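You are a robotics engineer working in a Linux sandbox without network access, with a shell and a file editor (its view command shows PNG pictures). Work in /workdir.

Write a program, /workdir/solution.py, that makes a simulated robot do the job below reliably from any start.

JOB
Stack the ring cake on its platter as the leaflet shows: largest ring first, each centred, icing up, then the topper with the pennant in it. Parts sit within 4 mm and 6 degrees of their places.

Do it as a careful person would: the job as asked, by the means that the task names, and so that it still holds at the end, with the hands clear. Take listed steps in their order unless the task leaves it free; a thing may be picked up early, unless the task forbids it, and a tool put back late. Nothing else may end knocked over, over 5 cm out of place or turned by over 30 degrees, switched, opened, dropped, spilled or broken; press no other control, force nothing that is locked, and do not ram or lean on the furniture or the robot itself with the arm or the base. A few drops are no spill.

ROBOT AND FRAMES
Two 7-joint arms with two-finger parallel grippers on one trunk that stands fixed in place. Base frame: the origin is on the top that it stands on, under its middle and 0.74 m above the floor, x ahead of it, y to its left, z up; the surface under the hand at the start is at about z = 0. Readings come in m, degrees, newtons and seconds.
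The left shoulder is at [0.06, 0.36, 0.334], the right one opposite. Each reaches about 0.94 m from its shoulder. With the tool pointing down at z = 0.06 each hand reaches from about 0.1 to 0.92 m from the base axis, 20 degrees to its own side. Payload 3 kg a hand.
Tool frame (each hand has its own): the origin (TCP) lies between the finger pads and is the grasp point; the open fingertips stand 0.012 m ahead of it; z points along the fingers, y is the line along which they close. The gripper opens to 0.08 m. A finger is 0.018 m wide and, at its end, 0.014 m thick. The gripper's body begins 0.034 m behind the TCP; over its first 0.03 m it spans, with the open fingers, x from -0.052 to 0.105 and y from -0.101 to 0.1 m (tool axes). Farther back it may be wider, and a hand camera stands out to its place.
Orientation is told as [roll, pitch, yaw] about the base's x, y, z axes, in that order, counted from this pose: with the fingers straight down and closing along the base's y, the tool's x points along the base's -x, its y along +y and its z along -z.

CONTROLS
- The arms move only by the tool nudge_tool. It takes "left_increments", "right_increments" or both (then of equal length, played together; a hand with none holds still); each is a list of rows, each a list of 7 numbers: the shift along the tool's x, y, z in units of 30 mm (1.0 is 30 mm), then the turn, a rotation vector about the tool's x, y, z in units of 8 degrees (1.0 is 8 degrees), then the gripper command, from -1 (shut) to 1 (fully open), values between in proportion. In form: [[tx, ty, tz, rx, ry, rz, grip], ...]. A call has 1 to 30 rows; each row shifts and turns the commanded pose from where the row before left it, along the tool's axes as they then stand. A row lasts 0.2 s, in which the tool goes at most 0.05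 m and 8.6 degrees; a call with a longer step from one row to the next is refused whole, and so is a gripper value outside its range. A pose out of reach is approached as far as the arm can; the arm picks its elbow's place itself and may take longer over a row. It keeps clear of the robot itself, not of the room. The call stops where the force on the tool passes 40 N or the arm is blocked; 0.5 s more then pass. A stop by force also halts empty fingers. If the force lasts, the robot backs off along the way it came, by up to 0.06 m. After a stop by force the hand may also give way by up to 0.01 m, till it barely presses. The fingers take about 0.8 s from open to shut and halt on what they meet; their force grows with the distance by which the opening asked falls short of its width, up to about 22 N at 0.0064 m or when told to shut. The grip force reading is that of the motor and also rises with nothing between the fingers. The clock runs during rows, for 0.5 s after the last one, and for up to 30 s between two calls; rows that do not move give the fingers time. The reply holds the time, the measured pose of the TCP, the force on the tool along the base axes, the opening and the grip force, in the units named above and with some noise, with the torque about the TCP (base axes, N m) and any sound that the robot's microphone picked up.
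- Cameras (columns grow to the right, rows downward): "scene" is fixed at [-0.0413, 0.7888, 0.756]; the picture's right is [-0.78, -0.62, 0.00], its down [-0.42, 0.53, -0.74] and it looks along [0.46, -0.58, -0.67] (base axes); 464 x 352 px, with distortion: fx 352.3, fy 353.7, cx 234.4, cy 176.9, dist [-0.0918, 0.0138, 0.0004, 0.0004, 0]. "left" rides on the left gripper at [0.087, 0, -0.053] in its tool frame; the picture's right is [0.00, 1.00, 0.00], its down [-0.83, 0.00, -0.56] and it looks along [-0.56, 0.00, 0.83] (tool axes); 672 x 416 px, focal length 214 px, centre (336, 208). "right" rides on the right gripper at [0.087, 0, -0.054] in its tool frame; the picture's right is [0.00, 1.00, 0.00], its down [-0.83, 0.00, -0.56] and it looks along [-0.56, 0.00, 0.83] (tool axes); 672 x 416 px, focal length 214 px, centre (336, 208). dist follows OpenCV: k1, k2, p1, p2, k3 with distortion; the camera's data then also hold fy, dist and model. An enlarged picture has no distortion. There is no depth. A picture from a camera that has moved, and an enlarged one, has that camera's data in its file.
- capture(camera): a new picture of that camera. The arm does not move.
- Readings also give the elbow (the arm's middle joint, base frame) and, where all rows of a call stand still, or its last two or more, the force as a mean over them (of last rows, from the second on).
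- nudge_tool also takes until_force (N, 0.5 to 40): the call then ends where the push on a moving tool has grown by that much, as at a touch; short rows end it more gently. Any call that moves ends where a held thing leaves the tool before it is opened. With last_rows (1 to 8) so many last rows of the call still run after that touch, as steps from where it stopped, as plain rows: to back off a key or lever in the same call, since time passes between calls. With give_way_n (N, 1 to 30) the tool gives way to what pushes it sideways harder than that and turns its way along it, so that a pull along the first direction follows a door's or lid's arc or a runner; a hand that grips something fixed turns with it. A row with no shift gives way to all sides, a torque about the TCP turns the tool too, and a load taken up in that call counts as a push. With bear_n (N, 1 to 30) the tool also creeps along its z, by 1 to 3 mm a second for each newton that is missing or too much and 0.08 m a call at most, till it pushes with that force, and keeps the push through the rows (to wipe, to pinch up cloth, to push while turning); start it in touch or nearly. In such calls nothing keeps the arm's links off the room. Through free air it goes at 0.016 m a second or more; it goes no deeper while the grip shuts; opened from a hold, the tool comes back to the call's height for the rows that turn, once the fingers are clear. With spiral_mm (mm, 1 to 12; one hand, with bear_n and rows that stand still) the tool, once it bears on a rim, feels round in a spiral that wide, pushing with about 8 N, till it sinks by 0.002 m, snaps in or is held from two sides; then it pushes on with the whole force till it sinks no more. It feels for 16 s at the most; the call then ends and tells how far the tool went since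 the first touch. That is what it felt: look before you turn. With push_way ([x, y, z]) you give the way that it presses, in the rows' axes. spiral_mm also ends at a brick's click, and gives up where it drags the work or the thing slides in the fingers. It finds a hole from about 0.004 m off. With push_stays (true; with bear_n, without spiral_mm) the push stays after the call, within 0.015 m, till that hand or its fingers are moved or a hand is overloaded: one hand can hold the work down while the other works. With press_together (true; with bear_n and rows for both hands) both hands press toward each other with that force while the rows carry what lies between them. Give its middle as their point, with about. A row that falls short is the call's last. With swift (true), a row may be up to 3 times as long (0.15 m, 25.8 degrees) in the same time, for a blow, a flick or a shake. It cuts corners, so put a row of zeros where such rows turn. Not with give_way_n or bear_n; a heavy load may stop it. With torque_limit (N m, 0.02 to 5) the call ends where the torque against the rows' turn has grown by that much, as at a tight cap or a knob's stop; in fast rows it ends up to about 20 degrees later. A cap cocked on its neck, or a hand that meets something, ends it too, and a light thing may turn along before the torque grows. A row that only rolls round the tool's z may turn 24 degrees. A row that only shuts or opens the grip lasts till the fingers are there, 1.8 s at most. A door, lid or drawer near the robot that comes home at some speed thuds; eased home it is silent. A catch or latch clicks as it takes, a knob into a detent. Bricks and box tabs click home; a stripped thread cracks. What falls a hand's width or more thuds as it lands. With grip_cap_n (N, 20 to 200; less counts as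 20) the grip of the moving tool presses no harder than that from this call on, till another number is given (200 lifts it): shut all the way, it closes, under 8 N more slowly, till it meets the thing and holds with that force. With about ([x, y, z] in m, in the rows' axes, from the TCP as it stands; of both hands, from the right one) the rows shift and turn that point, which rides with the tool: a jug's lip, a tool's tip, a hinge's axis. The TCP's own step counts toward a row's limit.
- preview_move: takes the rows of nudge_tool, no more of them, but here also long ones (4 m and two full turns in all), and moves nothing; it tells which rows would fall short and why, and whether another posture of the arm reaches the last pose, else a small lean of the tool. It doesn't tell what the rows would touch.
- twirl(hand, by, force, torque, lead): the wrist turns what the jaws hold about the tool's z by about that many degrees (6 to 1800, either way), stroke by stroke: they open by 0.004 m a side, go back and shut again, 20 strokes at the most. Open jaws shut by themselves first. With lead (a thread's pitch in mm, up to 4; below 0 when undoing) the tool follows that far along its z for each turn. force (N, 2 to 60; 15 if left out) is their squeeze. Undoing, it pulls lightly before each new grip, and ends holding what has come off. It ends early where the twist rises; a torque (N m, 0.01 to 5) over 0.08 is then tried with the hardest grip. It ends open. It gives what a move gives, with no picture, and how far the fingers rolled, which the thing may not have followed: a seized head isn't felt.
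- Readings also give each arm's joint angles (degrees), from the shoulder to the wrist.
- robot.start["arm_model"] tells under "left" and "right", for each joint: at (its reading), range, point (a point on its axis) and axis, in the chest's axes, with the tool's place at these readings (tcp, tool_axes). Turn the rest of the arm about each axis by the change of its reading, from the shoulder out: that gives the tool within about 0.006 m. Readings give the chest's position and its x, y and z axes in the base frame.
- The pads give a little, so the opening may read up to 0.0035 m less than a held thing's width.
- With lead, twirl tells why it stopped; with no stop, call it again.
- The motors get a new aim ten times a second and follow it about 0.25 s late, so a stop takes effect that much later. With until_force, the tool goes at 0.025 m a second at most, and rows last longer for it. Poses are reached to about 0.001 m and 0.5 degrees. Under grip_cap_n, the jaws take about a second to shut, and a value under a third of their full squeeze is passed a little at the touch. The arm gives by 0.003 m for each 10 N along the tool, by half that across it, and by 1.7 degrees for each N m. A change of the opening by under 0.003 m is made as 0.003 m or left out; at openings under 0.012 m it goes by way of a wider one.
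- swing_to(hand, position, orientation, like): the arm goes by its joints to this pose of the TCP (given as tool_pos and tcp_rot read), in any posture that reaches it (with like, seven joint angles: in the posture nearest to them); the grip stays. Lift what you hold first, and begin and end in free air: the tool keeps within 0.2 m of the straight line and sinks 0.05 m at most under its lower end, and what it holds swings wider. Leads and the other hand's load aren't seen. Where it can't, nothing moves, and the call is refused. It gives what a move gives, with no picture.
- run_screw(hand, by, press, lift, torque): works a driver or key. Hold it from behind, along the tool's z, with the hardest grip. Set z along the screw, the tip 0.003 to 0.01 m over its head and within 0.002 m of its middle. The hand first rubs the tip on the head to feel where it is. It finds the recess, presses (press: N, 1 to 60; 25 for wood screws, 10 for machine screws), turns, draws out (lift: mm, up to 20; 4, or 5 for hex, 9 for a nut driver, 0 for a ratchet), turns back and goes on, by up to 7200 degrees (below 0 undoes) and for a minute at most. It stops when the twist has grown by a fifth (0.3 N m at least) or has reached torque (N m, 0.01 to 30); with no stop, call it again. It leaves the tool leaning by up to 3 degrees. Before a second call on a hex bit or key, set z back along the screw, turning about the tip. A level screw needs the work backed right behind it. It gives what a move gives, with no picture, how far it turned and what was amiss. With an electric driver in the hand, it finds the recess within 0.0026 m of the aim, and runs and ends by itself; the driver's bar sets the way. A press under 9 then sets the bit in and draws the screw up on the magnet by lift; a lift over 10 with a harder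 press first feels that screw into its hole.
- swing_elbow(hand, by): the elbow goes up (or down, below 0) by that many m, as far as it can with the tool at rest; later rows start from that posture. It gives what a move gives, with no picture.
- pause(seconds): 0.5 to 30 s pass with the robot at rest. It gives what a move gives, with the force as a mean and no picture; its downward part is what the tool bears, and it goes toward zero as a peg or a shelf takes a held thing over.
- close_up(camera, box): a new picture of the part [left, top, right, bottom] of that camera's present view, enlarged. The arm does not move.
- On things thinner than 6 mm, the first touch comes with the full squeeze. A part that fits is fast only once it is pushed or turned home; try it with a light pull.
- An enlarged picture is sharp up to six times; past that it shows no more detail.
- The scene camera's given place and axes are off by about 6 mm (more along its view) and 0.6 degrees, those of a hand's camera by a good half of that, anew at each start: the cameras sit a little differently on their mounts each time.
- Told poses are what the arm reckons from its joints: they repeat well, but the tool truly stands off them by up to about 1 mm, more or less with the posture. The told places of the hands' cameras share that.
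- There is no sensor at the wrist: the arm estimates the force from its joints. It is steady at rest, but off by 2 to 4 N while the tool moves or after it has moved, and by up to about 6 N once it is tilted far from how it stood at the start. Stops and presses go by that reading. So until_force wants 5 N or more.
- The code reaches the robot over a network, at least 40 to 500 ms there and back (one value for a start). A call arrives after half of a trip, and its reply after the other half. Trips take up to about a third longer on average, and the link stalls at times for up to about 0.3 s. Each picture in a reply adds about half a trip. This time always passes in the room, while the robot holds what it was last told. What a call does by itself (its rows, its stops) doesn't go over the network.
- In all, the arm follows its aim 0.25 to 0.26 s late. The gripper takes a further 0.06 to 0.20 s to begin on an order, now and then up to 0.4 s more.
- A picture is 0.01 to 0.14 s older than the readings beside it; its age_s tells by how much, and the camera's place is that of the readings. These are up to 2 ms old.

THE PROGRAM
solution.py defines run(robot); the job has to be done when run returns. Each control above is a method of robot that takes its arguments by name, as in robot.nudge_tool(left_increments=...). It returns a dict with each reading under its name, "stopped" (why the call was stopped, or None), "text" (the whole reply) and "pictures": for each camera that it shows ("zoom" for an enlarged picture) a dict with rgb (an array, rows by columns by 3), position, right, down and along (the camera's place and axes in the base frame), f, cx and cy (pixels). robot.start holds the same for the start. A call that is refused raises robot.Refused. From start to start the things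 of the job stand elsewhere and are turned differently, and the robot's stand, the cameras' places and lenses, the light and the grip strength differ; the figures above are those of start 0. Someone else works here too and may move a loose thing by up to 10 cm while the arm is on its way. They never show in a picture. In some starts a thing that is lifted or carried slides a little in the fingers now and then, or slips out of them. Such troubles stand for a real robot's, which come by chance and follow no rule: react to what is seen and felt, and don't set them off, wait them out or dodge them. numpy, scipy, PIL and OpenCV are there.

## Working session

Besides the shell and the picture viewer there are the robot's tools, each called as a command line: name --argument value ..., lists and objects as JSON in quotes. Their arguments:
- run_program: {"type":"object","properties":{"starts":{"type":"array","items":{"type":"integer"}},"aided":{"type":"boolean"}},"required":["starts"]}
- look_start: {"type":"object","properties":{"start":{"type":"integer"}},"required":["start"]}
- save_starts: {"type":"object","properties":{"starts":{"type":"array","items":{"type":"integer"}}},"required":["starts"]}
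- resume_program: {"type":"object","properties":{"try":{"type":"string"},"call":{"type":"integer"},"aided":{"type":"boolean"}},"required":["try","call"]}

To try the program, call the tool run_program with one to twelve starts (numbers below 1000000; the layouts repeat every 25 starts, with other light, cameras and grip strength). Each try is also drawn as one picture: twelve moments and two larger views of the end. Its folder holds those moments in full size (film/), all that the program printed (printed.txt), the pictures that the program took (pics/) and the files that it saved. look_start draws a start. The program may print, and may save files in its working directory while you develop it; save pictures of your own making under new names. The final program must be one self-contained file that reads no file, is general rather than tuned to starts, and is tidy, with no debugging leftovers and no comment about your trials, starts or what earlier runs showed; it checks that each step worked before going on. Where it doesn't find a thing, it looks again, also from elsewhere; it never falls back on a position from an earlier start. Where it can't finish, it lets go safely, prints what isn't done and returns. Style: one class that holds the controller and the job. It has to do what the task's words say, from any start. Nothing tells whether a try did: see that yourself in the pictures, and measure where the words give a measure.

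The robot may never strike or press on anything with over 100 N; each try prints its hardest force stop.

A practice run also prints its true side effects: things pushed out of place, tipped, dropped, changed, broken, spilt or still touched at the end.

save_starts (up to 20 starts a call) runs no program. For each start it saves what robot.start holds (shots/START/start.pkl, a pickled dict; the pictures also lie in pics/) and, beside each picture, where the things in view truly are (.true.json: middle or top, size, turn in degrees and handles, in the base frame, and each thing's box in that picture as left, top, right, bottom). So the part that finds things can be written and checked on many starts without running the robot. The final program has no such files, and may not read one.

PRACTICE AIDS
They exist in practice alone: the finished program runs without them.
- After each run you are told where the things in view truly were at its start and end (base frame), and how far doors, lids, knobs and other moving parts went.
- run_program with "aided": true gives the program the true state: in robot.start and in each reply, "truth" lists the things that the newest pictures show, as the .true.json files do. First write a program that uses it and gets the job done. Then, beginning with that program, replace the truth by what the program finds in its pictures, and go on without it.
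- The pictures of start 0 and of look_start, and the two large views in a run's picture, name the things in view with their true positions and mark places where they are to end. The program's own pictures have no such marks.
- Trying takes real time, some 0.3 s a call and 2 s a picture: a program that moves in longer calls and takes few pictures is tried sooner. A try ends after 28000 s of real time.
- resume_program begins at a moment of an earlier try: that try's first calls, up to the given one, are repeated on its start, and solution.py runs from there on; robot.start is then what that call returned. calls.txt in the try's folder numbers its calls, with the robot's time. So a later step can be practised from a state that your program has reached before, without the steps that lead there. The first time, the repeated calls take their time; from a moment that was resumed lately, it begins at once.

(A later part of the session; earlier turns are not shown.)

```bash
cd /workdir && cp job.py solution.py; for d in runs/082_*; do echo "== ${d:14}"; cat $d/out.txt; done
```

```text
== 248
50 N 320 -0.1/0.1 -2.7/1.1! -2.7/1.2 -2.7/1.3 | -2.7/1.2 -2.7/0.8 -2.7/1.2
50 N 40 0.2/0.2 -3.9/1.6! -3.9/1.2 -3.9/1.1 -3.9/1.9 | -3.9/1.4 -3.9/0.9 -3.9/1.2
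50 N 40 0.2/0.1 -2.4/2.0 -2.4/1.6 | -2.4/0.9 -2.4/1.0 -2.4/1.2
50 N 40 0.5/0.0 -3.9/1.3! -3.9/1.4 -3.9/1.4 -3.9/1.6 | -3.9/1.1 -3.9/1.4 -3.9/1.3
50 N 40 0.2/0.1 -2.4/1.2 -2.4/1.5 | -2.7/0.9 -2.7/0.7 -2.2/2.4
50 N 40 1.0/0.1 -2.4/2.7 -2.4/2.7 | -1.9/4.2 -1.9/4.7 -1.9/4.5
50 OVAL 0.2(0.02)
60 N 30 0.0/0.0 -2.6/1.3! -2.6/1.4 -2.6/1.0 | -2.6/0.5 -2.6/1.1 -2.6/1.1
60 N 50 0.3/0.1 -2.6/1.2 -2.3/0.6 -2.3/1.1 -2.3/1.1 | -2.6/0.7 -2.3/1.5 -2.6/0.5
60 N 60 0.6/0.0 -2.9/1.1! -2.9/0.1 -2.6/0.8 -2.6/1.1 | -2.6/1.2 -2.6/1.1 -2.6/1.3
60 P 70 0.3/0.1 -3.2/1.1! -3.2/1.4 -3.5/1.2 | -3.2/1.6 -3.5/1.3 -3.2/1.9
60 P 60 0.6/0.0 -2.9/1.3 -2.9/0.9 | -2.9/1.5 -3.2/1.5 -3.2/1.1
60 P 80 0.9/0.1 -4.0/1.9! -4.0/2.4 -4.0/2.0 | -4.0/2.0 -4.0/1.6 -4.0/2.1
60 OVAL 0.2(0.02)
70 N 40 -0.1/0.1 -2.7/1.0 -2.4/1.6! -2.7/1.9 -2.7/1.5 | -2.4/1.8 -3.0/0.1 -3.0/0.0!
70 N 340 -0.1/0.0 -2.7/0.6 -2.7/0.9 -2.7/0.5 -2.7/1.0 -2.7/0.8 | -2.7/1.2 -2.7/0.6 -2.7/1.7
70 N 310 -0.1/0.0 -2.7/1.2 -2.7/0.6 -2.7/1.1 -2.7/0.3 -2.7/0.8 // 0.2/0.0 -3.6/0.8 -3.6/1.0 | -3.6/0.6 -3.6/1.9 -3.6/0.6
70 P 310 -0.1/0.1 -3.6/1.2! -3.9/0.7 -3.6/0.7 | -3.6/0.9 -3.9/0.1 -3.9/0.8
70 P 310 -0.1/0.0 -3.9/1.9! -3.9/1.3 -3.6/1.1 | -3.6/0.8 -3.9/1.0 -3.9/0.7
70 P 320 -0.1/0.1 -3.6/1.2 -3.6/1.2! -3.6/1.1 -3.6/2.0 | -3.6/0.6 -3.6/0.5 -3.6/0.6
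70 OVAL 0.1(0.01)
== 254
50 N 320 -0.1/0.0 -2.5/1.7 -2.5/2.2 | -2.5/1.7 -2.5/1.2 -2.5/1.7
50 N 310 0.4/0.1 -3.7/1.7! -3.7/2.1 -3.7/1.3 -3.7/1.6 | -3.7/1.7 -3.7/1.9 -3.7/1.9
50 N 320 0.4/0.1 -3.9/1.3 -3.9/1.5 -3.9/1.9 | -3.9/2.0 -3.9/1.7 -3.9/1.7
50 N 40 -0.1/0.0 -2.7/1.1! -2.7/1.6 -2.7/1.2 | -2.7/1.3 -2.7/1.6 -2.7/1.5
50 N 40 0.4/0.0 -3.9/2.2! -3.9/2.4 -3.9/2.0 -3.9/1.8 | -3.9/1.4 -3.9/1.7 -3.9/1.5
50 N 40 0.2/0.0 -2.5/1.5 -2.5/1.2 | -2.5/1.6 -2.5/2.1 -2.5/1.6
50 OVAL 0.4(0.02)
60 N 320 0.0/0.1 -2.6/1.2! -2.6/0.9 -2.9/1.1 | -2.6/2.1 -2.6/1.1 -2.6/1.8
60 N 320 0.5/0.0 -4.3/1.5 -4.3/1.4 -4.3/0.9 | -4.3/1.5 -4.3/1.8 -4.6/1.2
60 N 300 0.7/0.1 -3.1/3.3! -3.6/2.0 -3.6/1.9! -3.6/1.5! -3.6/1.3 // 0.5/0.1 -4.8/1.6! -4.3/3.1 -4.8/2.1 | -4.8/1.5 -4.8/1.7 -4.8/1.6
60 P 320 0.2/0.0 -3.1/1.8! -3.1/2.0 -3.1/1.7 | -3.1/3.1 -3.4/1.8 -3.4/1.2
60 P 310 0.7/0.1 -3.8/3.9! -4.3/1.7 -4.3/2.0! -3.8/3.6 -4.1/2.3 | -4.3/1.3 -4.3/1.5 -4.3/1.2
60 P 320 0.7/0.1 -2.9/1.9 -2.9/2.5 | -2.9/2.3 -2.9/2.0 -2.9/2.5
60 OVAL 0.1(0.01)
70 N 330 0.1/0.6 -2.6/1.4! -2.3/2.7 -2.8/1.4 | -2.8/1.8 -2.8/1.3 -2.8/1.6
70 N 330 0.6/0.1 -3.3/2.6! -3.3/2.2 -3.3/2.5 | -3.5/1.3 -3.5/1.1 -3.5/1.2
70 N 340 0.1/0.1 -2.6/1.8 -2.8/1.9 | -2.6/1.5 -2.6/2.2 -2.6/2.4
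70 P 330 0.1/0.0 -3.8/1.2 -3.8/1.7! -3.8/0.9 -3.8/1.8 | -3.8/1.4 -3.8/1.2 -3.8/1.5
70 P 310 0.1/0.1 -3.3/2.2 -3.3/2.8 | -3.5/1.7 -3.5/1.7 -3.3/2.7
70 P 310 0.1/0.1 -3.3/3.3 -3.5/1.8 | -3.5/1.6 -3.8/1.0 -3.5/2.3
70 OVAL 0.1(0.03)
== 256
50 N 310 -0.1/0.1 -2.2/2.8 -2.4/2.0 | -2.4/2.0 -2.4/1.8 -2.4/2.0
50 N 310 0.8/0.2 -9.4/8.7! -7.1/14.8 -2.2/1.7 -1.9/0.0 -1.6/0.2 // 1.3/0.1 -3.9/3.6! -3.9/3.0 -3.9/3.3 | -3.9/3.7 -3.9/3.3 -3.9/3.4
50 N 40 0.2/0.0 -1.9/3.2 -1.9/3.4 | -1.9/3.4 -1.9/3.5 -1.9/3.3
50 N 40 0.2/0.1 -1.9/2.6 -1.9/0.2 -1.6/0.6 -1.6/0.5 -1.6/0.2 // 1.3/0.1 -3.9/3.1! -3.9/3.1! -3.9/3.6 -3.6/4.6! -3.6/4.1 // -0.1/0.0 -5.9/4.8! -6.2/3.1 -5.9/4.6 -5.9/3.2 | -5.6/5.2 -5.6/5.4 -5.9/3.4!
50 N 40 -0.1/0.1 -2.2/2.8 -1.9/3.5 | -1.9/4.0 -1.9/3.4 -1.9/3.7
50 N 40 0.2/0.0 -1.9/2.6 -1.9/3.0 | -1.9/3.4 -1.9/3.1 -1.9/3.7
50 OVAL 0.1(0.02)
60 N 320 0.0/0.5 -2.6/1.0 -2.6/1.4! -2.6/0.6 -2.6/1.3 -2.6/0.8 | -2.3/2.2 -2.3/2.1 -2.3/2.4
60 N 310 0.6/0.1 -6.9/14.9 -2.6/0.1 -2.3/0.0 -2.9/0.1 -2.6/0.5 // 0.6/0.0 -4.3/0.8! -4.3/1.3 -4.3/1.2 | -4.3/1.6 -4.3/1.6 -4.3/1.4
60 N 310 0.6/0.0 -4.3/1.9 -4.3/1.5 -4.3/1.5 | -4.3/1.7 -4.3/1.5 -4.3/1.5
60 P 310 0.9/0.1 -2.9/1.1 -2.6/0.1 -3.2/0.0 -2.6/1.9 -2.6/2.0 | -2.6/1.8 -2.3/3.4 -2.3/3.5
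60 P 310 0.9/0.0 -2.9/1.7 -2.6/2.6 | -2.6/2.5 -2.6/2.4 -2.6/3.1
60 P 310 0.6/0.1 -2.6/2.2 -2.6/2.0 | -2.3/3.5 -2.3/3.1 -2.3/3.8
60 OVAL 0.1(0.02)
70 N 320 0.5/0.0 -2.4/0.0 -2.4/2.3 -2.4/3.0 | -2.7/1.3 -2.7/2.1 -2.7/2.2
70 N 320 -0.1/0.1 -2.4/1.1 -2.4/0.9 | -2.4/1.6 -2.4/1.5 -2.4/1.1
70 N 320 0.5/0.0 -4.2/1.7 -4.5/1.1 -4.5/1.8 | -4.2/2.7 -4.5/1.2 -4.5/1.0
70 P 320 -0.1/0.0 -3.6/1.1 -3.6/1.2 | -3.6/1.8 -3.6/1.1 -3.6/1.4
70 P 310 -0.1/0.1 -3.0/3.3! -3.6/1.4 -3.6/1.4 | -3.6/1.0 -3.6/1.4 -3.6/1.3
70 P 300 -0.1/0.1 -3.0/3.2! -3.3/1.9 -3.6/1.5 | -3.6/1.2 -3.6/1.3 -3.6/1.1
70 OVAL 0.0(0.01)
== 261
50 N 310 0.0/0.1 -2.7/1.3! -2.5/1.9 -2.5/2.3 | -2.7/1.3 -2.7/1.7 -2.7/1.6
50 N 310 0.3/0.0 -10.3/8.2! -2.3/2.9 -2.5/2.8 | -2.1/3.3 -2.3/3.1 -2.3/3.4
50 N 320 0.7/0.1 -4.0/1.4! -4.0/1.3 -4.0/1.6 -4.0/1.6 | -4.0/1.4 -4.0/1.7 -4.0/1.5
50 N 320 0.9/0.0 -2.9/1.7! -2.9/0.5 -2.7/2.4 -2.9/1.2 | -2.9/1.1 -2.9/1.4 -2.9/1.0
50 N 320 0.2/0.0 -2.5/1.8 -2.5/1.7 | -2.5/1.0 -2.5/1.2 -2.5/1.3
50 N 320 0.5/0.0 -9.7/9.8! -2.3/1.0 -2.3/2.2 | -2.5/1.0 -2.5/0.8 -2.5/1.4
50 OVAL 0.2(0.03)
60 N 20 0.0/0.0 -2.6/2.3 -2.4/2.1 | -2.6/1.7 -2.6/1.3 -2.6/1.6
60 N 20 0.4/0.0 -2.0/2.5 -2.2/0.7 | -2.2/1.8 -2.2/1.7 -2.2/1.5
60 N 30 0.8/0.2 -2.8/0.6! -2.8/1.4 -2.8/1.7 | -2.8/1.3 -2.8/1.1 -2.8/1.2
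nochoice
60 OVAL 0.1(0.02)
70 N 340 0.1/0.0 -2.6/2.1 -2.6/2.0 | -2.6/2.1 -2.6/1.3 -2.6/1.5
70 N 330 0.5/0.1 -2.7/2.1! -2.7/2.7 -2.7/2.7 | -2.9/1.4 -2.9/1.1 -2.9/1.5
70 N 330 1.1/0.0 -2.7/0.8! -2.7/1.0 -2.7/1.5 | -2.6/2.0 -2.7/1.2 -2.7/1.5
70 P 330 -0.1/0.2 -3.7/1.6! -3.7/1.5 -3.7/1.1! -3.3/1.9 -3.7/1.5 | -3.7/0.7 -3.7/1.2 -3.7/1.4
70 P 330 -0.1/0.3 -3.7/1.1! -3.7/1.2 -3.7/0.9 | -3.7/1.1 -3.7/1.2 -3.7/0.9
70 P 330 -0.1/0.7 -3.7/1.2 -3.7/1.4! -3.7/1.3 -3.7/1.8 | -3.7/1.4 -3.7/1.5 -3.7/1.8
70 OVAL 0.1(0.02)
== 262
50 N 310 0.0/0.0 -2.2/2.3 -2.2/1.8 | -2.2/1.3 -2.2/1.9 -2.2/1.5
50 N 40 0.8/0.1 -8.1/10.2 -2.2/1.1 -2.4/1.3 | -2.4/1.4 -2.2/1.7 -2.2/1.9
50 N 40 0.8/0.1 -2.6/1.0 -2.8/0.8 | -2.5/1.7 -2.0/3.1 -1.8/3.3
50 N 40 0.2/0.0 -1.8/2.6 -1.8/3.0 -1.8/2.1 | -1.8/2.6 -1.8/2.8 -1.8/2.9
50 N 40 0.2/0.0 -1.8/2.4 -1.8/2.3 -1.8/2.6 | -1.8/2.3 -1.8/2.6 -1.8/2.6
50 N 40 0.2/0.1 -2.1/1.8 -2.2/1.9 | -1.8/2.5 -1.8/1.8 -1.8/2.2
50 OVAL 0.3(0.02)
60 N 0 0.0/0.2 -2.5/0.7 -2.4/1.7 | -2.6/0.7 -2.6/0.6 -2.6/1.2
60 N 0 0.4/0.0 -2.2/0.6 -2.2/1.3 -2.2/0.9 | -2.2/1.1 -2.2/1.2 -2.2/1.3
60 N 10 1.0/0.0 -2.6/1.8 -2.6/1.4! -2.6/1.1 -2.6/1.5 | -2.6/1.2 -2.6/0.8 -2.6/1.6
60 P 20 0.2/0.1 -2.6/2.4 -2.5/3.1 | -2.6/3.1 -2.4/3.3 -2.4/2.9
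60 P 30 0.6/0.1 -2.9/1.3 -3.0/0.8 | -3.0/1.0 -2.9/0.9 -2.9/1.2
60 P 40 0.1/0.0 -3.4/8.0 -2.6/0.1! -3.0/0.0 -2.6/1.4 -2.6/1.2 // 0.8/0.2 -4.1/1.5 -4.2/1.2 | -4.2/1.4 -4.2/1.6 -4.3/1.3
60 OVAL 0.4(0.03)
70 N 330 0.7/0.1 -2.9/0.9! -2.6/1.2 -2.7/1.0 | -2.7/1.4 -2.7/1.3 -2.7/1.0
70 N 330 0.0/0.0 -2.6/1.4 -1.8/2.7 | -2.6/1.2 -2.6/1.5 -2.6/0.6
70 N 310 0.0/0.0 -2.4/1.3 -2.3/2.1 | -2.3/1.7 -2.1/2.1 -2.3/1.3
70 P 300 0.7/0.1 -3.0/3.4! -3.0/2.7! -3.8/1.7 -3.8/0.6 -3.8/1.2 // 0.3/0.0 -5.4/1.9! -5.6/1.9 -5.4/1.7 | -5.6/1.6 -5.6/1.9 -5.6/1.6
70 P 300 0.0/0.2 -3.4/1.7 -3.5/0.9 | -2.9/3.5 -3.5/1.2 -3.5/1.0
70 P 300 0.0/0.1 -3.4/1.3 -3.4/1.3 | -3.5/1.2 -3.5/1.3 -3.5/1.0
70 OVAL 0.1(0.02)
== 263
50 N 40 0.1/0.0 -2.2/1.6 -2.2/2.0 | -2.2/1.7 -2.2/1.9 -2.2/1.3!
50 N 40 0.8/0.0 -2.2/2.6 -2.2/2.2 | -2.2/2.3 -2.3/2.0 -2.3/1.7
50 N 40 0.8/0.0 -8.1/7.8! -2.9/0.1 -1.6/2.8 -2.0/2.0 -2.0/1.3 | -1.6/1.7 -2.0/1.8 -2.0/1.8
50 N 40 0.1/0.1 -2.0/1.6 -2.0/1.9 | -2.2/1.5 -2.2/2.0 -2.2/1.4
50 N 40 1.0/0.1 -2.2/2.4 -2.2/2.2 | -2.2/1.9 -2.2/1.9 -2.2/2.0
50 N 40 0.8/0.1 -2.3/1.5 -2.3/1.6 | -2.3/1.7 -2.3/1.3 -2.3/1.7!
50 OVAL 0.2(0.02)
60 N 10 0.1/0.0 -1.9/2.7 -2.2/2.1 -2.2/2.4 | -2.2/1.7 -2.2/1.9 -2.2/1.9
60 N 10 0.8/0.0 -2.2/1.7 -2.7/0.6 -2.8/0.3 -2.8/0.9 -2.8/0.5 // 0.2/0.0 -9.8/7.1! -3.4/1.1 -3.4/1.3 | -3.6/0.8 -3.6/1.1 -3.6/1.3
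60 N 10 0.5/0.0 -2.9/1.0! -2.9/1.6 -2.9/1.4 | -3.1/1.5 -3.1/1.6 -3.1/0.9
60 P 0 1.0/0.0 -3.1/1.1 -2.7/1.3 | -2.4/3.2 -2.2/3.5 -2.2/3.1
60 P 0 0.8/0.0 -9.4/6.7! -2.5/1.5 -2.2/2.1 -2.2/2.7 | -2.2/2.5 -2.2/2.4 -2.2/2.2
60 P 10 0.8/0.0 -4.0/1.2! -4.0/1.5 -4.0/1.1 | -4.0/0.7 -4.0/1.0 -4.0/0.8
60 OVAL 0.2(0.03)
70 N 330 -0.1/0.0 -4.7/2.2! -4.1/16.2 -7.2/12.7! -3.8/1.4 -4.0/1.8 | -4.0/1.5 -4.0/0.8 -4.0/1.2
70 N 340 -0.1/0.1 -2.1/1.7 -2.1/2.2 | -2.1/1.0 -2.1/2.0 -2.1/1.8
70 N 340 0.9/0.0 -2.5/0.9 -2.3/1.7 | -2.1/2.6 -2.3/1.8 -2.3/1.3
70 P 330 0.7/0.1 -9.4/7.4! -9.0/8.8 -3.3/1.3 -3.4/1.1 | -3.4/1.1 -3.4/1.1 -3.4/1.3
70 P 330 0.6/0.2 -9.4/8.1! -2.9/2.9 -3.3/1.5 -3.4/1.1 | -3.4/0.9 -3.4/1.4 -3.4/1.0
70 P 340 0.6/0.1 -9.8/7.6! -3.2/1.9 -3.2/1.7 | -3.2/2.0 -3.2/2.0 -3.2/1.7
70 OVAL 0.0(0.03)
== 266
50 N 310 0.0/0.1 -2.4/1.9 -2.4/1.3 | -2.4/1.4 -2.4/1.7 -2.4/1.5
50 N 310 0.7/0.1 -3.8/1.4! -3.8/1.3 -3.8/1.6 -3.4/1.5 | -3.4/1.9 -3.4/1.9 -3.4/1.8!
short
50 N 320 0.7/0.1 -3.8/1.4! -3.8/1.6 -3.8/1.5 -3.8/1.4! -3.8/1.5 // 0.3/0.0 -5.1/2.6! -5.1/2.0 -5.1/1.6 -5.1/2.3 | -5.5/1.6 -5.1/2.2 -5.1/1.7
50 N 320 0.7/0.1 -5.1/3.3! -7.5/13.9 -8.5/10.8 -2.1/0.8 -1.7/0.9 | -1.7/1.6 -1.7/1.2 -1.7/1.7
50 N 310 0.3/0.0 -3.4/1.0! -3.4/1.2 -3.4/1.2 | -3.4/1.1 -3.4/1.2 -3.4/1.6
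50 OVAL 0.0(0.03)
60 N 320 -0.2/0.1 -2.2/2.2 -2.2/2.3 | -2.5/1.2 -2.5/1.7 -2.9/0.1!
60 N 320 0.2/0.1 -2.5/1.3 -2.5/1.2 | -2.2/2.0 -2.2/2.7 -2.2/2.2
nochoice
nochoice
60 OVAL 0.1(0.02)
unseen 70
70 N 310 1.1/0.0 -2.3/1.4 -2.3/1.8 | -2.3/0.8 -2.3/2.1 -2.3/1.5
70 N 300 0.7/0.1 -3.7/1.2 -3.7/1.3 -3.7/1.8 | -3.7/1.9 -3.7/1.6 -3.7/1.0
70 P 290 0.0/0.1 -5.4/1.8! -5.4/2.1 -5.4/0.9 -5.4/1.4 | -5.4/1.8 -5.4/1.2 -5.4/0.8
70 P 280 0.7/0.1 -5.1/1.3! -5.1/1.2 -5.1/1.9 -5.1/1.6 | -5.1/1.7 -5.1/2.0 -4.7/1.8
70 P 300 1.1/0.0 -3.7/1.1! -3.7/1.3 -3.7/0.9 | -3.7/0.9 -3.4/2.5 -3.7/1.1
70 OVAL 0.1(0.02)
== 267
50 N 310 0.0/0.1 -2.3/2.6 -2.7/1.8 | -2.7/1.7 -2.7/1.7 -2.7/1.8
50 N 320 0.4/0.0 -3.9/2.2! -3.9/1.8 -3.7/1.9 -3.9/1.7 | -3.9/1.5 -3.9/2.1 -3.9/1.3
50 N 320 0.0/0.0 -2.5/1.8 -2.5/2.2 | -2.5/1.5 -2.5/2.1 -2.5/1.7
50 N 40 0.6/0.1 -3.7/2.6 -4.3/0.8 -4.3/1.5 | -4.3/0.8 -4.3/1.4 -4.3/1.5
50 N 40 0.8/0.1 -2.8/2.2! -2.8/1.6 -2.7/2.0 | -2.8/1.7 -2.8/1.1 -2.8/1.0
50 N 40 0.0/0.0 -4.1/1.1! -3.9/2.1 -3.9/1.7 -3.9/2.7 | -3.9/1.9 -3.9/1.6 -3.9/2.1
50 OVAL 0.1(0.01)
60 N 300 -0.1/0.0 -4.0/1.8! -4.2/1.4 -4.2/1.2! -4.4/1.9 -4.2/1.1 | -3.8/2.3 -4.4/1.0 -4.4/1.4
60 N 310 0.7/0.1 -2.4/0.1 -2.6/1.9 -2.8/1.3 | -2.8/1.0 -2.8/1.0 -2.6/2.0
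60 N 310 0.5/0.0 -4.4/2.0 -4.4/1.7 -4.4/1.7 | -4.4/1.7 -4.4/1.8 -4.4/1.3
60 P 290 0.7/0.1 -3.7/2.9! -4.0/1.6 -3.8/2.4! -4.0/1.2! -4.0/1.7! // 0.1/0.0 -6.4/2.4! -6.9/1.7 -4.7/2.0 -4.6/2.3 | -4.7/1.5 -4.9/0.9 -4.7/0.5
60 P 290 0.1/0.2 -3.8/2.6! -3.8/1.4 -4.0/1.4 | -4.0/1.7 -4.0/1.3 -4.0/0.7
60 P 270 0.1/0.1 -4.7/1.1! -4.7/1.3 -4.7/2.0 -4.7/1.7 | -4.7/1.0 -4.7/1.5 -4.7/1.5
60 OVAL 0.1(0.01)
70 N 310 0.2/0.1 -4.1/2.1! -4.1/2.5 -4.1/1.7 -4.1/1.7 | -4.1/1.8 -3.9/2.0 -4.1/2.0
70 N 310 0.7/0.1 -2.7/1.9! -2.7/1.9 -2.7/2.2 | -2.7/1.5 -2.5/2.7 -2.7/1.8
70 N 310 0.0/0.0 -2.7/1.5 -2.5/1.7 | -2.5/2.2 -2.5/1.9 -2.5/1.7
70 P 310 0.0/0.0 -3.6/1.5! -3.8/1.8 -3.8/1.4 | -3.8/1.2 -3.8/1.1 -3.8/1.4
70 P 310 0.0/0.0 -3.8/1.2! -3.8/1.7 -3.8/0.8 | -3.8/0.9 -3.8/0.7 -3.2/2.8
70 P 330 0.7/0.2 -6.1/2.9! -4.1/1.4 -3.9/2.3 | -4.3/1.2 -4.3/1.1 -4.3/1.6
70 OVAL 0.0(0.02)
== 268
50 N 320 0.0/0.0 -2.6/1.3! -2.6/2.2 -2.4/2.9! -2.6/1.1 -2.6/1.8 | -2.6/1.4 -2.6/2.0 -2.6/1.5
50 N 320 0.4/0.1 -3.8/2.6! -3.8/2.5 -3.8/1.3 -4.0/1.7 | -4.0/2.1 -4.0/1.9 -4.0/2.0
50 N 320 0.0/0.0 -4.0/2.0 -3.8/3.2 -4.0/1.3 | -4.0/1.6 -4.2/2.0 -4.0/1.3
50 N 320 1.0/0.1 -2.6/1.9 -2.6/2.2 | -2.6/1.4 -2.8/1.9 -2.8/1.1
50 N 40 0.2/0.0 -3.8/0.6! -3.8/1.6 -3.8/1.3 -3.8/0.8 | -3.8/1.0 -3.8/0.7 -3.8/1.0
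50 N 30 0.2/0.0 -3.8/1.5! -3.8/0.9 -3.8/1.1 -3.8/1.3 | -3.8/2.0 -3.8/1.2 -3.8/1.2
50 OVAL 0.3(0.02)
60 N 20 0.0/0.2 -2.6/1.5 -2.6/1.8 | -2.4/2.5 -2.6/1.5 -2.8/0.5!
unseen 60
unseen 60
unseen 60
unseen 60
unseen 60
60 OVAL 8.5(0.05)
70 N 330 0.2/0.2 -4.0/0.9! -4.0/1.2 -3.8/1.8 -4.0/0.9 | -4.0/1.1 -4.0/0.8 -4.0/1.1
70 N 320 0.0/0.1 -2.8/1.2! -2.8/0.4 -2.8/1.7 -2.8/0.9 | -2.8/1.0 -2.6/2.1 -2.6/1.4
70 N 340 0.0/0.1 -2.8/1.9! -2.8/1.2 -2.8/1.1 | -2.8/1.5 -2.8/1.1 -2.8/1.4
70 P 320 0.0/0.1 -3.8/1.1! -3.6/1.7 -3.8/2.0 | -3.4/2.0 -3.6/1.6 -3.6/1.1
70 P 320 0.0/0.0 -5.0/0.6! -4.8/1.6 -4.8/2.2 -4.8/0.8 | -4.8/2.4 -4.8/1.9 -4.8/1.2
70 P 320 0.0/0.0 -3.6/1.9 -3.8/1.9! -3.6/1.9 -3.6/1.4 | -3.6/1.8 -3.6/1.6 -3.6/2.1
70 OVAL 0.1(0.03)
== 272
50 N 320 0.0/0.0 -2.5/1.6! -2.5/1.9 -2.5/1.6 | -2.5/2.1 -2.5/1.5 -2.5/1.4
50 N 320 0.4/0.0 -3.8/1.2! -3.8/1.5 -3.8/1.5 -3.8/1.4 | -3.8/1.2 -3.8/1.3 -3.8/1.8
50 N 320 0.2/0.1 -2.3/1.6 -2.3/2.3 | -2.3/2.1 -2.3/2.1 -2.3/1.9
50 N 320 0.6/0.1 -4.0/1.5! -4.0/1.6 -3.8/2.1 -4.0/1.7 | -4.0/1.8 -4.0/1.7 -4.0/1.6
50 N 320 1.0/0.1 -2.7/1.6! -2.7/1.8 -2.5/1.9 | -2.5/2.5 -2.5/1.9 -2.5/1.5
50 N 40 0.4/0.2 -3.6/1.4! -3.6/1.2 -3.6/0.9 -3.6/1.1 | -3.6/1.0 -3.6/1.1 -3.6/1.6
50 OVAL 0.2(0.03)
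60 N 320 0.1/0.1 -2.7/2.6! -2.7/1.2 -2.7/1.6 | -2.7/1.5 -2.7/1.9 -2.7/1.6
60 N 300 0.5/0.1 -4.1/1.5! -4.1/2.1 -4.1/0.9 -4.1/2.0 | -4.1/0.9 -4.1/1.1 -4.1/1.0
60 N 300 0.9/0.0 -2.9/0.9! -2.9/1.5 -2.9/1.4 | -2.9/1.6 -2.9/1.4 -2.9/0.8
60 P 310 0.1/0.0 -4.4/1.4! -4.4/1.8 -4.4/1.7 -4.4/1.7 | -4.4/1.5 -4.4/1.9 -4.4/1.7
60 P 300 0.7/0.0 -3.1/2.0 -3.1/1.5 | -3.1/1.0 -3.1/1.1 -3.1/1.2
60 P 300 0.9/0.1 -5.0/2.0! -5.0/1.7 -5.0/1.2 -5.0/2.2 | -5.0/1.7 -5.0/1.4 -5.0/1.6
60 OVAL 0.1(0.01)
70 N 300 1.0/0.2 -2.6/1.7! -2.8/1.4 -2.8/1.2 | -2.8/1.6 -2.8/1.1 -2.8/1.0
70 N 320 -0.1/0.1 -2.6/2.4 -2.6/1.6 | -2.6/1.4 -2.6/1.6 -2.6/1.6
70 N 320 -0.1/0.0 -2.6/1.7! -2.6/1.8 -2.6/2.3 | -2.4/2.5 -2.6/1.6 -2.6/2.0
70 P 320 -0.1/0.1 -3.6/1.4 -3.6/1.5 | -3.6/1.9 -3.6/1.5 -3.6/1.4
70 P 330 -0.1/0.2 -3.6/1.5 -3.6/1.7 | -3.6/1.4 -3.6/1.1 -3.6/1.4
70 P 340 -0.1/0.1 -3.6/1.1! -3.6/1.4 -3.6/0.7 | -3.9/0.9 -3.4/2.8 -3.6/0.7
70 OVAL 0.1(0.03)
== 275
50 N 320 -0.1/0.3 -2.3/2.0 -2.3/1.7 | -2.3/1.4 -2.3/1.5 -2.3/1.5
50 N 320 0.8/0.6 -8.8/8.2! -2.9/0.9 -2.6/2.0 | -2.3/2.1 -2.3/1.8 -2.3/1.4
50 N 320 0.8/0.2 -8.5/9.2 -8.5/9.4 -2.3/1.1 -1.6/0.9 | -1.6/1.9 -1.6/1.4 -1.6/1.4
50 N 40 0.2/0.1 -2.9/1.8 -3.2/1.6! -3.2/1.1 -3.2/1.0 | -3.2/0.8 -3.2/0.9 -3.2/1.5
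50 N 40 0.8/0.1 -2.6/1.3 -2.0/2.9! -2.6/1.5! -2.6/1.6 -2.6/1.2 | -2.6/1.3 -2.6/1.1 -2.6/1.0
50 N 40 0.2/0.0 -2.9/2.1 -3.2/1.1! -3.2/0.9 -3.2/0.6 -3.2/0.9 // 0.8/0.1 -3.5/1.3 -3.5/0.7! -3.5/1.6 -3.5/1.4 | -3.8/1.0 -3.8/1.1 -3.8/1.2
50 OVAL 0.3(0.02)
60 N 30 0.1/0.0 -3.9/2.0! -2.3/1.5 -2.0/1.8 | -2.3/1.6 -2.3/1.2 -2.3/1.0
60 N 30 0.5/0.1 -3.0/2.2 -3.0/1.5! -3.0/1.3 -3.0/1.5 | -3.0/0.9 -3.0/1.0 -3.0/1.4
60 N 30 0.8/0.1 -2.7/1.3 -2.7/1.5! -2.7/1.8 -2.7/0.7 | -2.7/1.5 -2.7/1.1 -2.7/0.7
60 P 30 0.5/0.1 -3.0/1.4 -3.3/1.1! -3.3/0.8 -2.7/2.5 | -3.3/0.7 -3.3/1.2 -3.3/0.9
60 P 50 0.8/0.0 -5.4/2.8! -5.1/19.0 -5.4/0.3 -4.8/0.6 -4.8/1.4 // 0.5/0.0 -4.2/2.3 -4.2/1.0 | -4.2/1.4 -4.2/2.1 -4.2/2.1
60 P 50 0.8/0.1 -3.9/1.9 -3.9/1.6 | -4.2/0.6 -4.5/0.9 -4.2/1.7
60 OVAL 0.1(0.01)
70 N 330 0.7/0.1 -3.3/1.7! -3.0/1.8 -3.3/1.0 | -3.3/0.5 -3.3/0.6 -3.3/1.2
70 N 330 0.7/0.0 -4.0/1.5! -4.0/1.2 -4.0/1.5 -4.0/1.7 | -4.0/1.1 -4.0/1.0 -4.0/1.2
70 N 320 0.1/0.1 -2.1/1.9 -2.4/1.0 | -2.4/2.3 -2.4/2.0 -2.4/2.2
70 P 320 0.7/0.1 -4.0/1.8! -4.3/1.4 -4.3/1.4 | -4.0/2.0 -4.3/1.7 -4.0/1.3
70 P 320 1.0/0.1 -3.3/1.6 -3.3/0.8 | -3.0/2.2 -3.0/2.2 -3.3/1.3
70 P 330 0.7/0.1 -4.6/1.3! -4.3/1.7 -4.3/2.1 | -4.6/1.2 -4.6/1.4 -4.3/1.5
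70 OVAL 0.1(0.02)
== 278
50 N 320 0.0/0.1 -2.4/1.7 -2.5/0.8 | -2.1/2.3 -2.1/1.8 -2.1/2.1
50 N 320 0.8/0.1 -2.7/1.4 -2.6/2.1! -2.7/1.2 -2.6/1.2 | -2.6/1.0 -2.8/0.8 -2.7/1.1
50 N 320 0.2/0.1 -8.7/7.6! -2.4/1.3 -2.4/1.5 | -2.1/1.3 -2.1/1.8 -2.1/2.1
50 N 40 0.8/0.2 -2.7/0.8 -2.7/1.3! -2.8/0.6 -2.7/1.1 -2.7/1.2 | -2.8/0.8 -2.5/2.0 -2.8/0.9
50 N 40 0.3/0.0 -2.8/1.9 -2.8/2.0! -3.3/1.1 -3.3/0.6 -3.3/0.7 // 0.8/0.1 -3.5/1.4 -3.7/1.2! -3.7/1.1 -3.7/1.1 | -3.7/1.5 -3.7/1.3 -3.7/0.6
50 N 40 0.3/0.1 -3.3/1.1! -3.3/1.5 -2.8/2.4 | -3.3/1.2 -3.4/1.5 -3.4/0.8
50 OVAL 0.3(0.02)
60 N 20 0.0/0.1 -2.2/2.1 -2.2/1.8 | -2.2/1.3 -2.7/1.1 -2.2/1.0
60 N 40 0.8/0.0 -3.7/15.2 -3.8/0.1 -3.1/2.2 -3.1/1.7 | -3.1/1.6 -3.4/1.0 -3.2/1.5
60 N 50 0.8/0.3 -3.5/1.3! -3.6/0.9 -3.6/0.6 -3.6/1.1 -3.6/0.5 // 0.4/0.0 -9.7/9.0! -3.4/0.0 -4.5/0.6! -4.5/0.8 -5.2/1.6! // 0.7/0.0 -11.0/8.6! -4.8/1.4 -5.0/0.8 | -5.0/1.1 -5.0/0.7 -5.0/1.1
60 P 60 0.0/0.0 -9.4/8.2! -2.8/1.8 -3.1/1.0 | -3.2/0.2 -3.2/0.4 -3.2/1.0
60 P 60 0.8/0.0 -9.4/7.7! -3.5/0.7 -3.2/1.3 | -3.0/1.8 -3.4/0.9 -3.4/1.4
60 P 70 0.6/0.2 -4.1/1.3! -4.0/1.7 -4.1/1.5 | -4.1/1.2 -4.2/1.2 -4.1/1.0
60 OVAL 0.2(0.02)
70 N 40 0.8/0.0 -2.2/2.2 -2.3/1.7 | -2.3/1.3 -2.3/1.8 -2.3/1.4
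70 N 40 0.5/0.1 -6.3/13.4 -2.1/2.3 -2.3/1.8 | -2.2/2.3 -2.3/1.7 -2.3/2.0
70 N 40 0.7/0.0 -3.6/2.0! -3.5/2.1 -3.8/1.5 -3.8/2.1 | -3.6/3.5 -3.9/1.3 -4.0/1.8
70 P 40 0.0/0.0 -3.5/1.4 -3.3/2.0 | -3.5/1.1 -3.5/1.3 -3.6/1.2
70 P 40 0.0/0.2 -3.6/1.3 -3.5/1.0 | -3.5/1.0 -3.6/1.2 -3.6/1.0
70 P 40 0.0/0.0 -3.5/1.5 -3.5/1.3 | -3.6/0.8 -2.8/2.9 -2.8/2.8
70 OVAL 0.0(0.03)
```

```bash
cd /workdir; cmp solution.py job_v11.py && echo same; cmp job.py job_v11.py && echo same2; ls; wc -l job.py
```

```text
same
same2
__pycache__
aid1.py
an11.py
an12.py
calls.py
col.py
crop.py
d0.pkl
dev.py
dev0.py
dev2.py
dev3.py
dev4.py
dev5.py
dev6.py
dev_v1.py
e.py
e1.py
e2.py
e3.py
e4.py
ed.py
edit1.py
exp.py
exp2.py
exp3.py
exp4.py
exp5.py
exp6.py
exp7.py
exp8.py
exp9.py
fake.py
ik.py
job.py
job_old.py
job_v1.py
job_v10.py
job_v10a.py
job_v10b.py
job_v11.py
job_v11a.py
job_v11b.py
job_v2.py
job_v3.py
job_v4.py
job_v5.py
job_v6.py
job_v7.py
job_v8.py
job_v9.py
job_v9_backup.py
lay.py
m0.npy
m0.png
m1.png
m1s.png
mc.py
mc_p.txt
mc_t.txt
meas.py
meas2.py
mon.py
mont.py
off.py
oval.py
pics
pinchcalls.py
pv.py
rel.py
rep.sh
rep2.sh
rp.py
runs
seqdiff.py
shots
skew.py
slips.py
solution.py
solution_fallback.py
st2.sh
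start0
stub.py
stub.sh
stub_resume.py
t1.py
t10.py
t11.py
t12.py
t13.py
t14.py
t15.py
t16.py
t17.py
t18.py
t19.py
t2.py
t20.py
t21.py
t22.py
t23.py
t24.py
t25.py
t26.py
t27.py
t28.py
t29.py
t3.py
t30.py
t31.py
t32.py
t33.py
t34.py
t35.py
t36.py
t37.py
t38.py
t39.pkl
t39.py
t4.py
t40.py
t41.py
t42.py
t43.py
t44.py
t45.py
t46.py
t47.py
t48.py
t5.py
t6.py
t60.py
t61.py
t62.py
t63.py
t64.py
t65.py
t66.py
t67.py
t68.py
t7.py
t70.py
t71.py
t72.py
t73.py
t74.py
t75.py
t76.py
t77.py
t8.py
t9.py
v1.png
v223.png
v228.png
v236.png
v249.png
v253.png
v278.png
v279.png
vis.py
vmark.png
vrest.png
vw.py
1345 job.py
```

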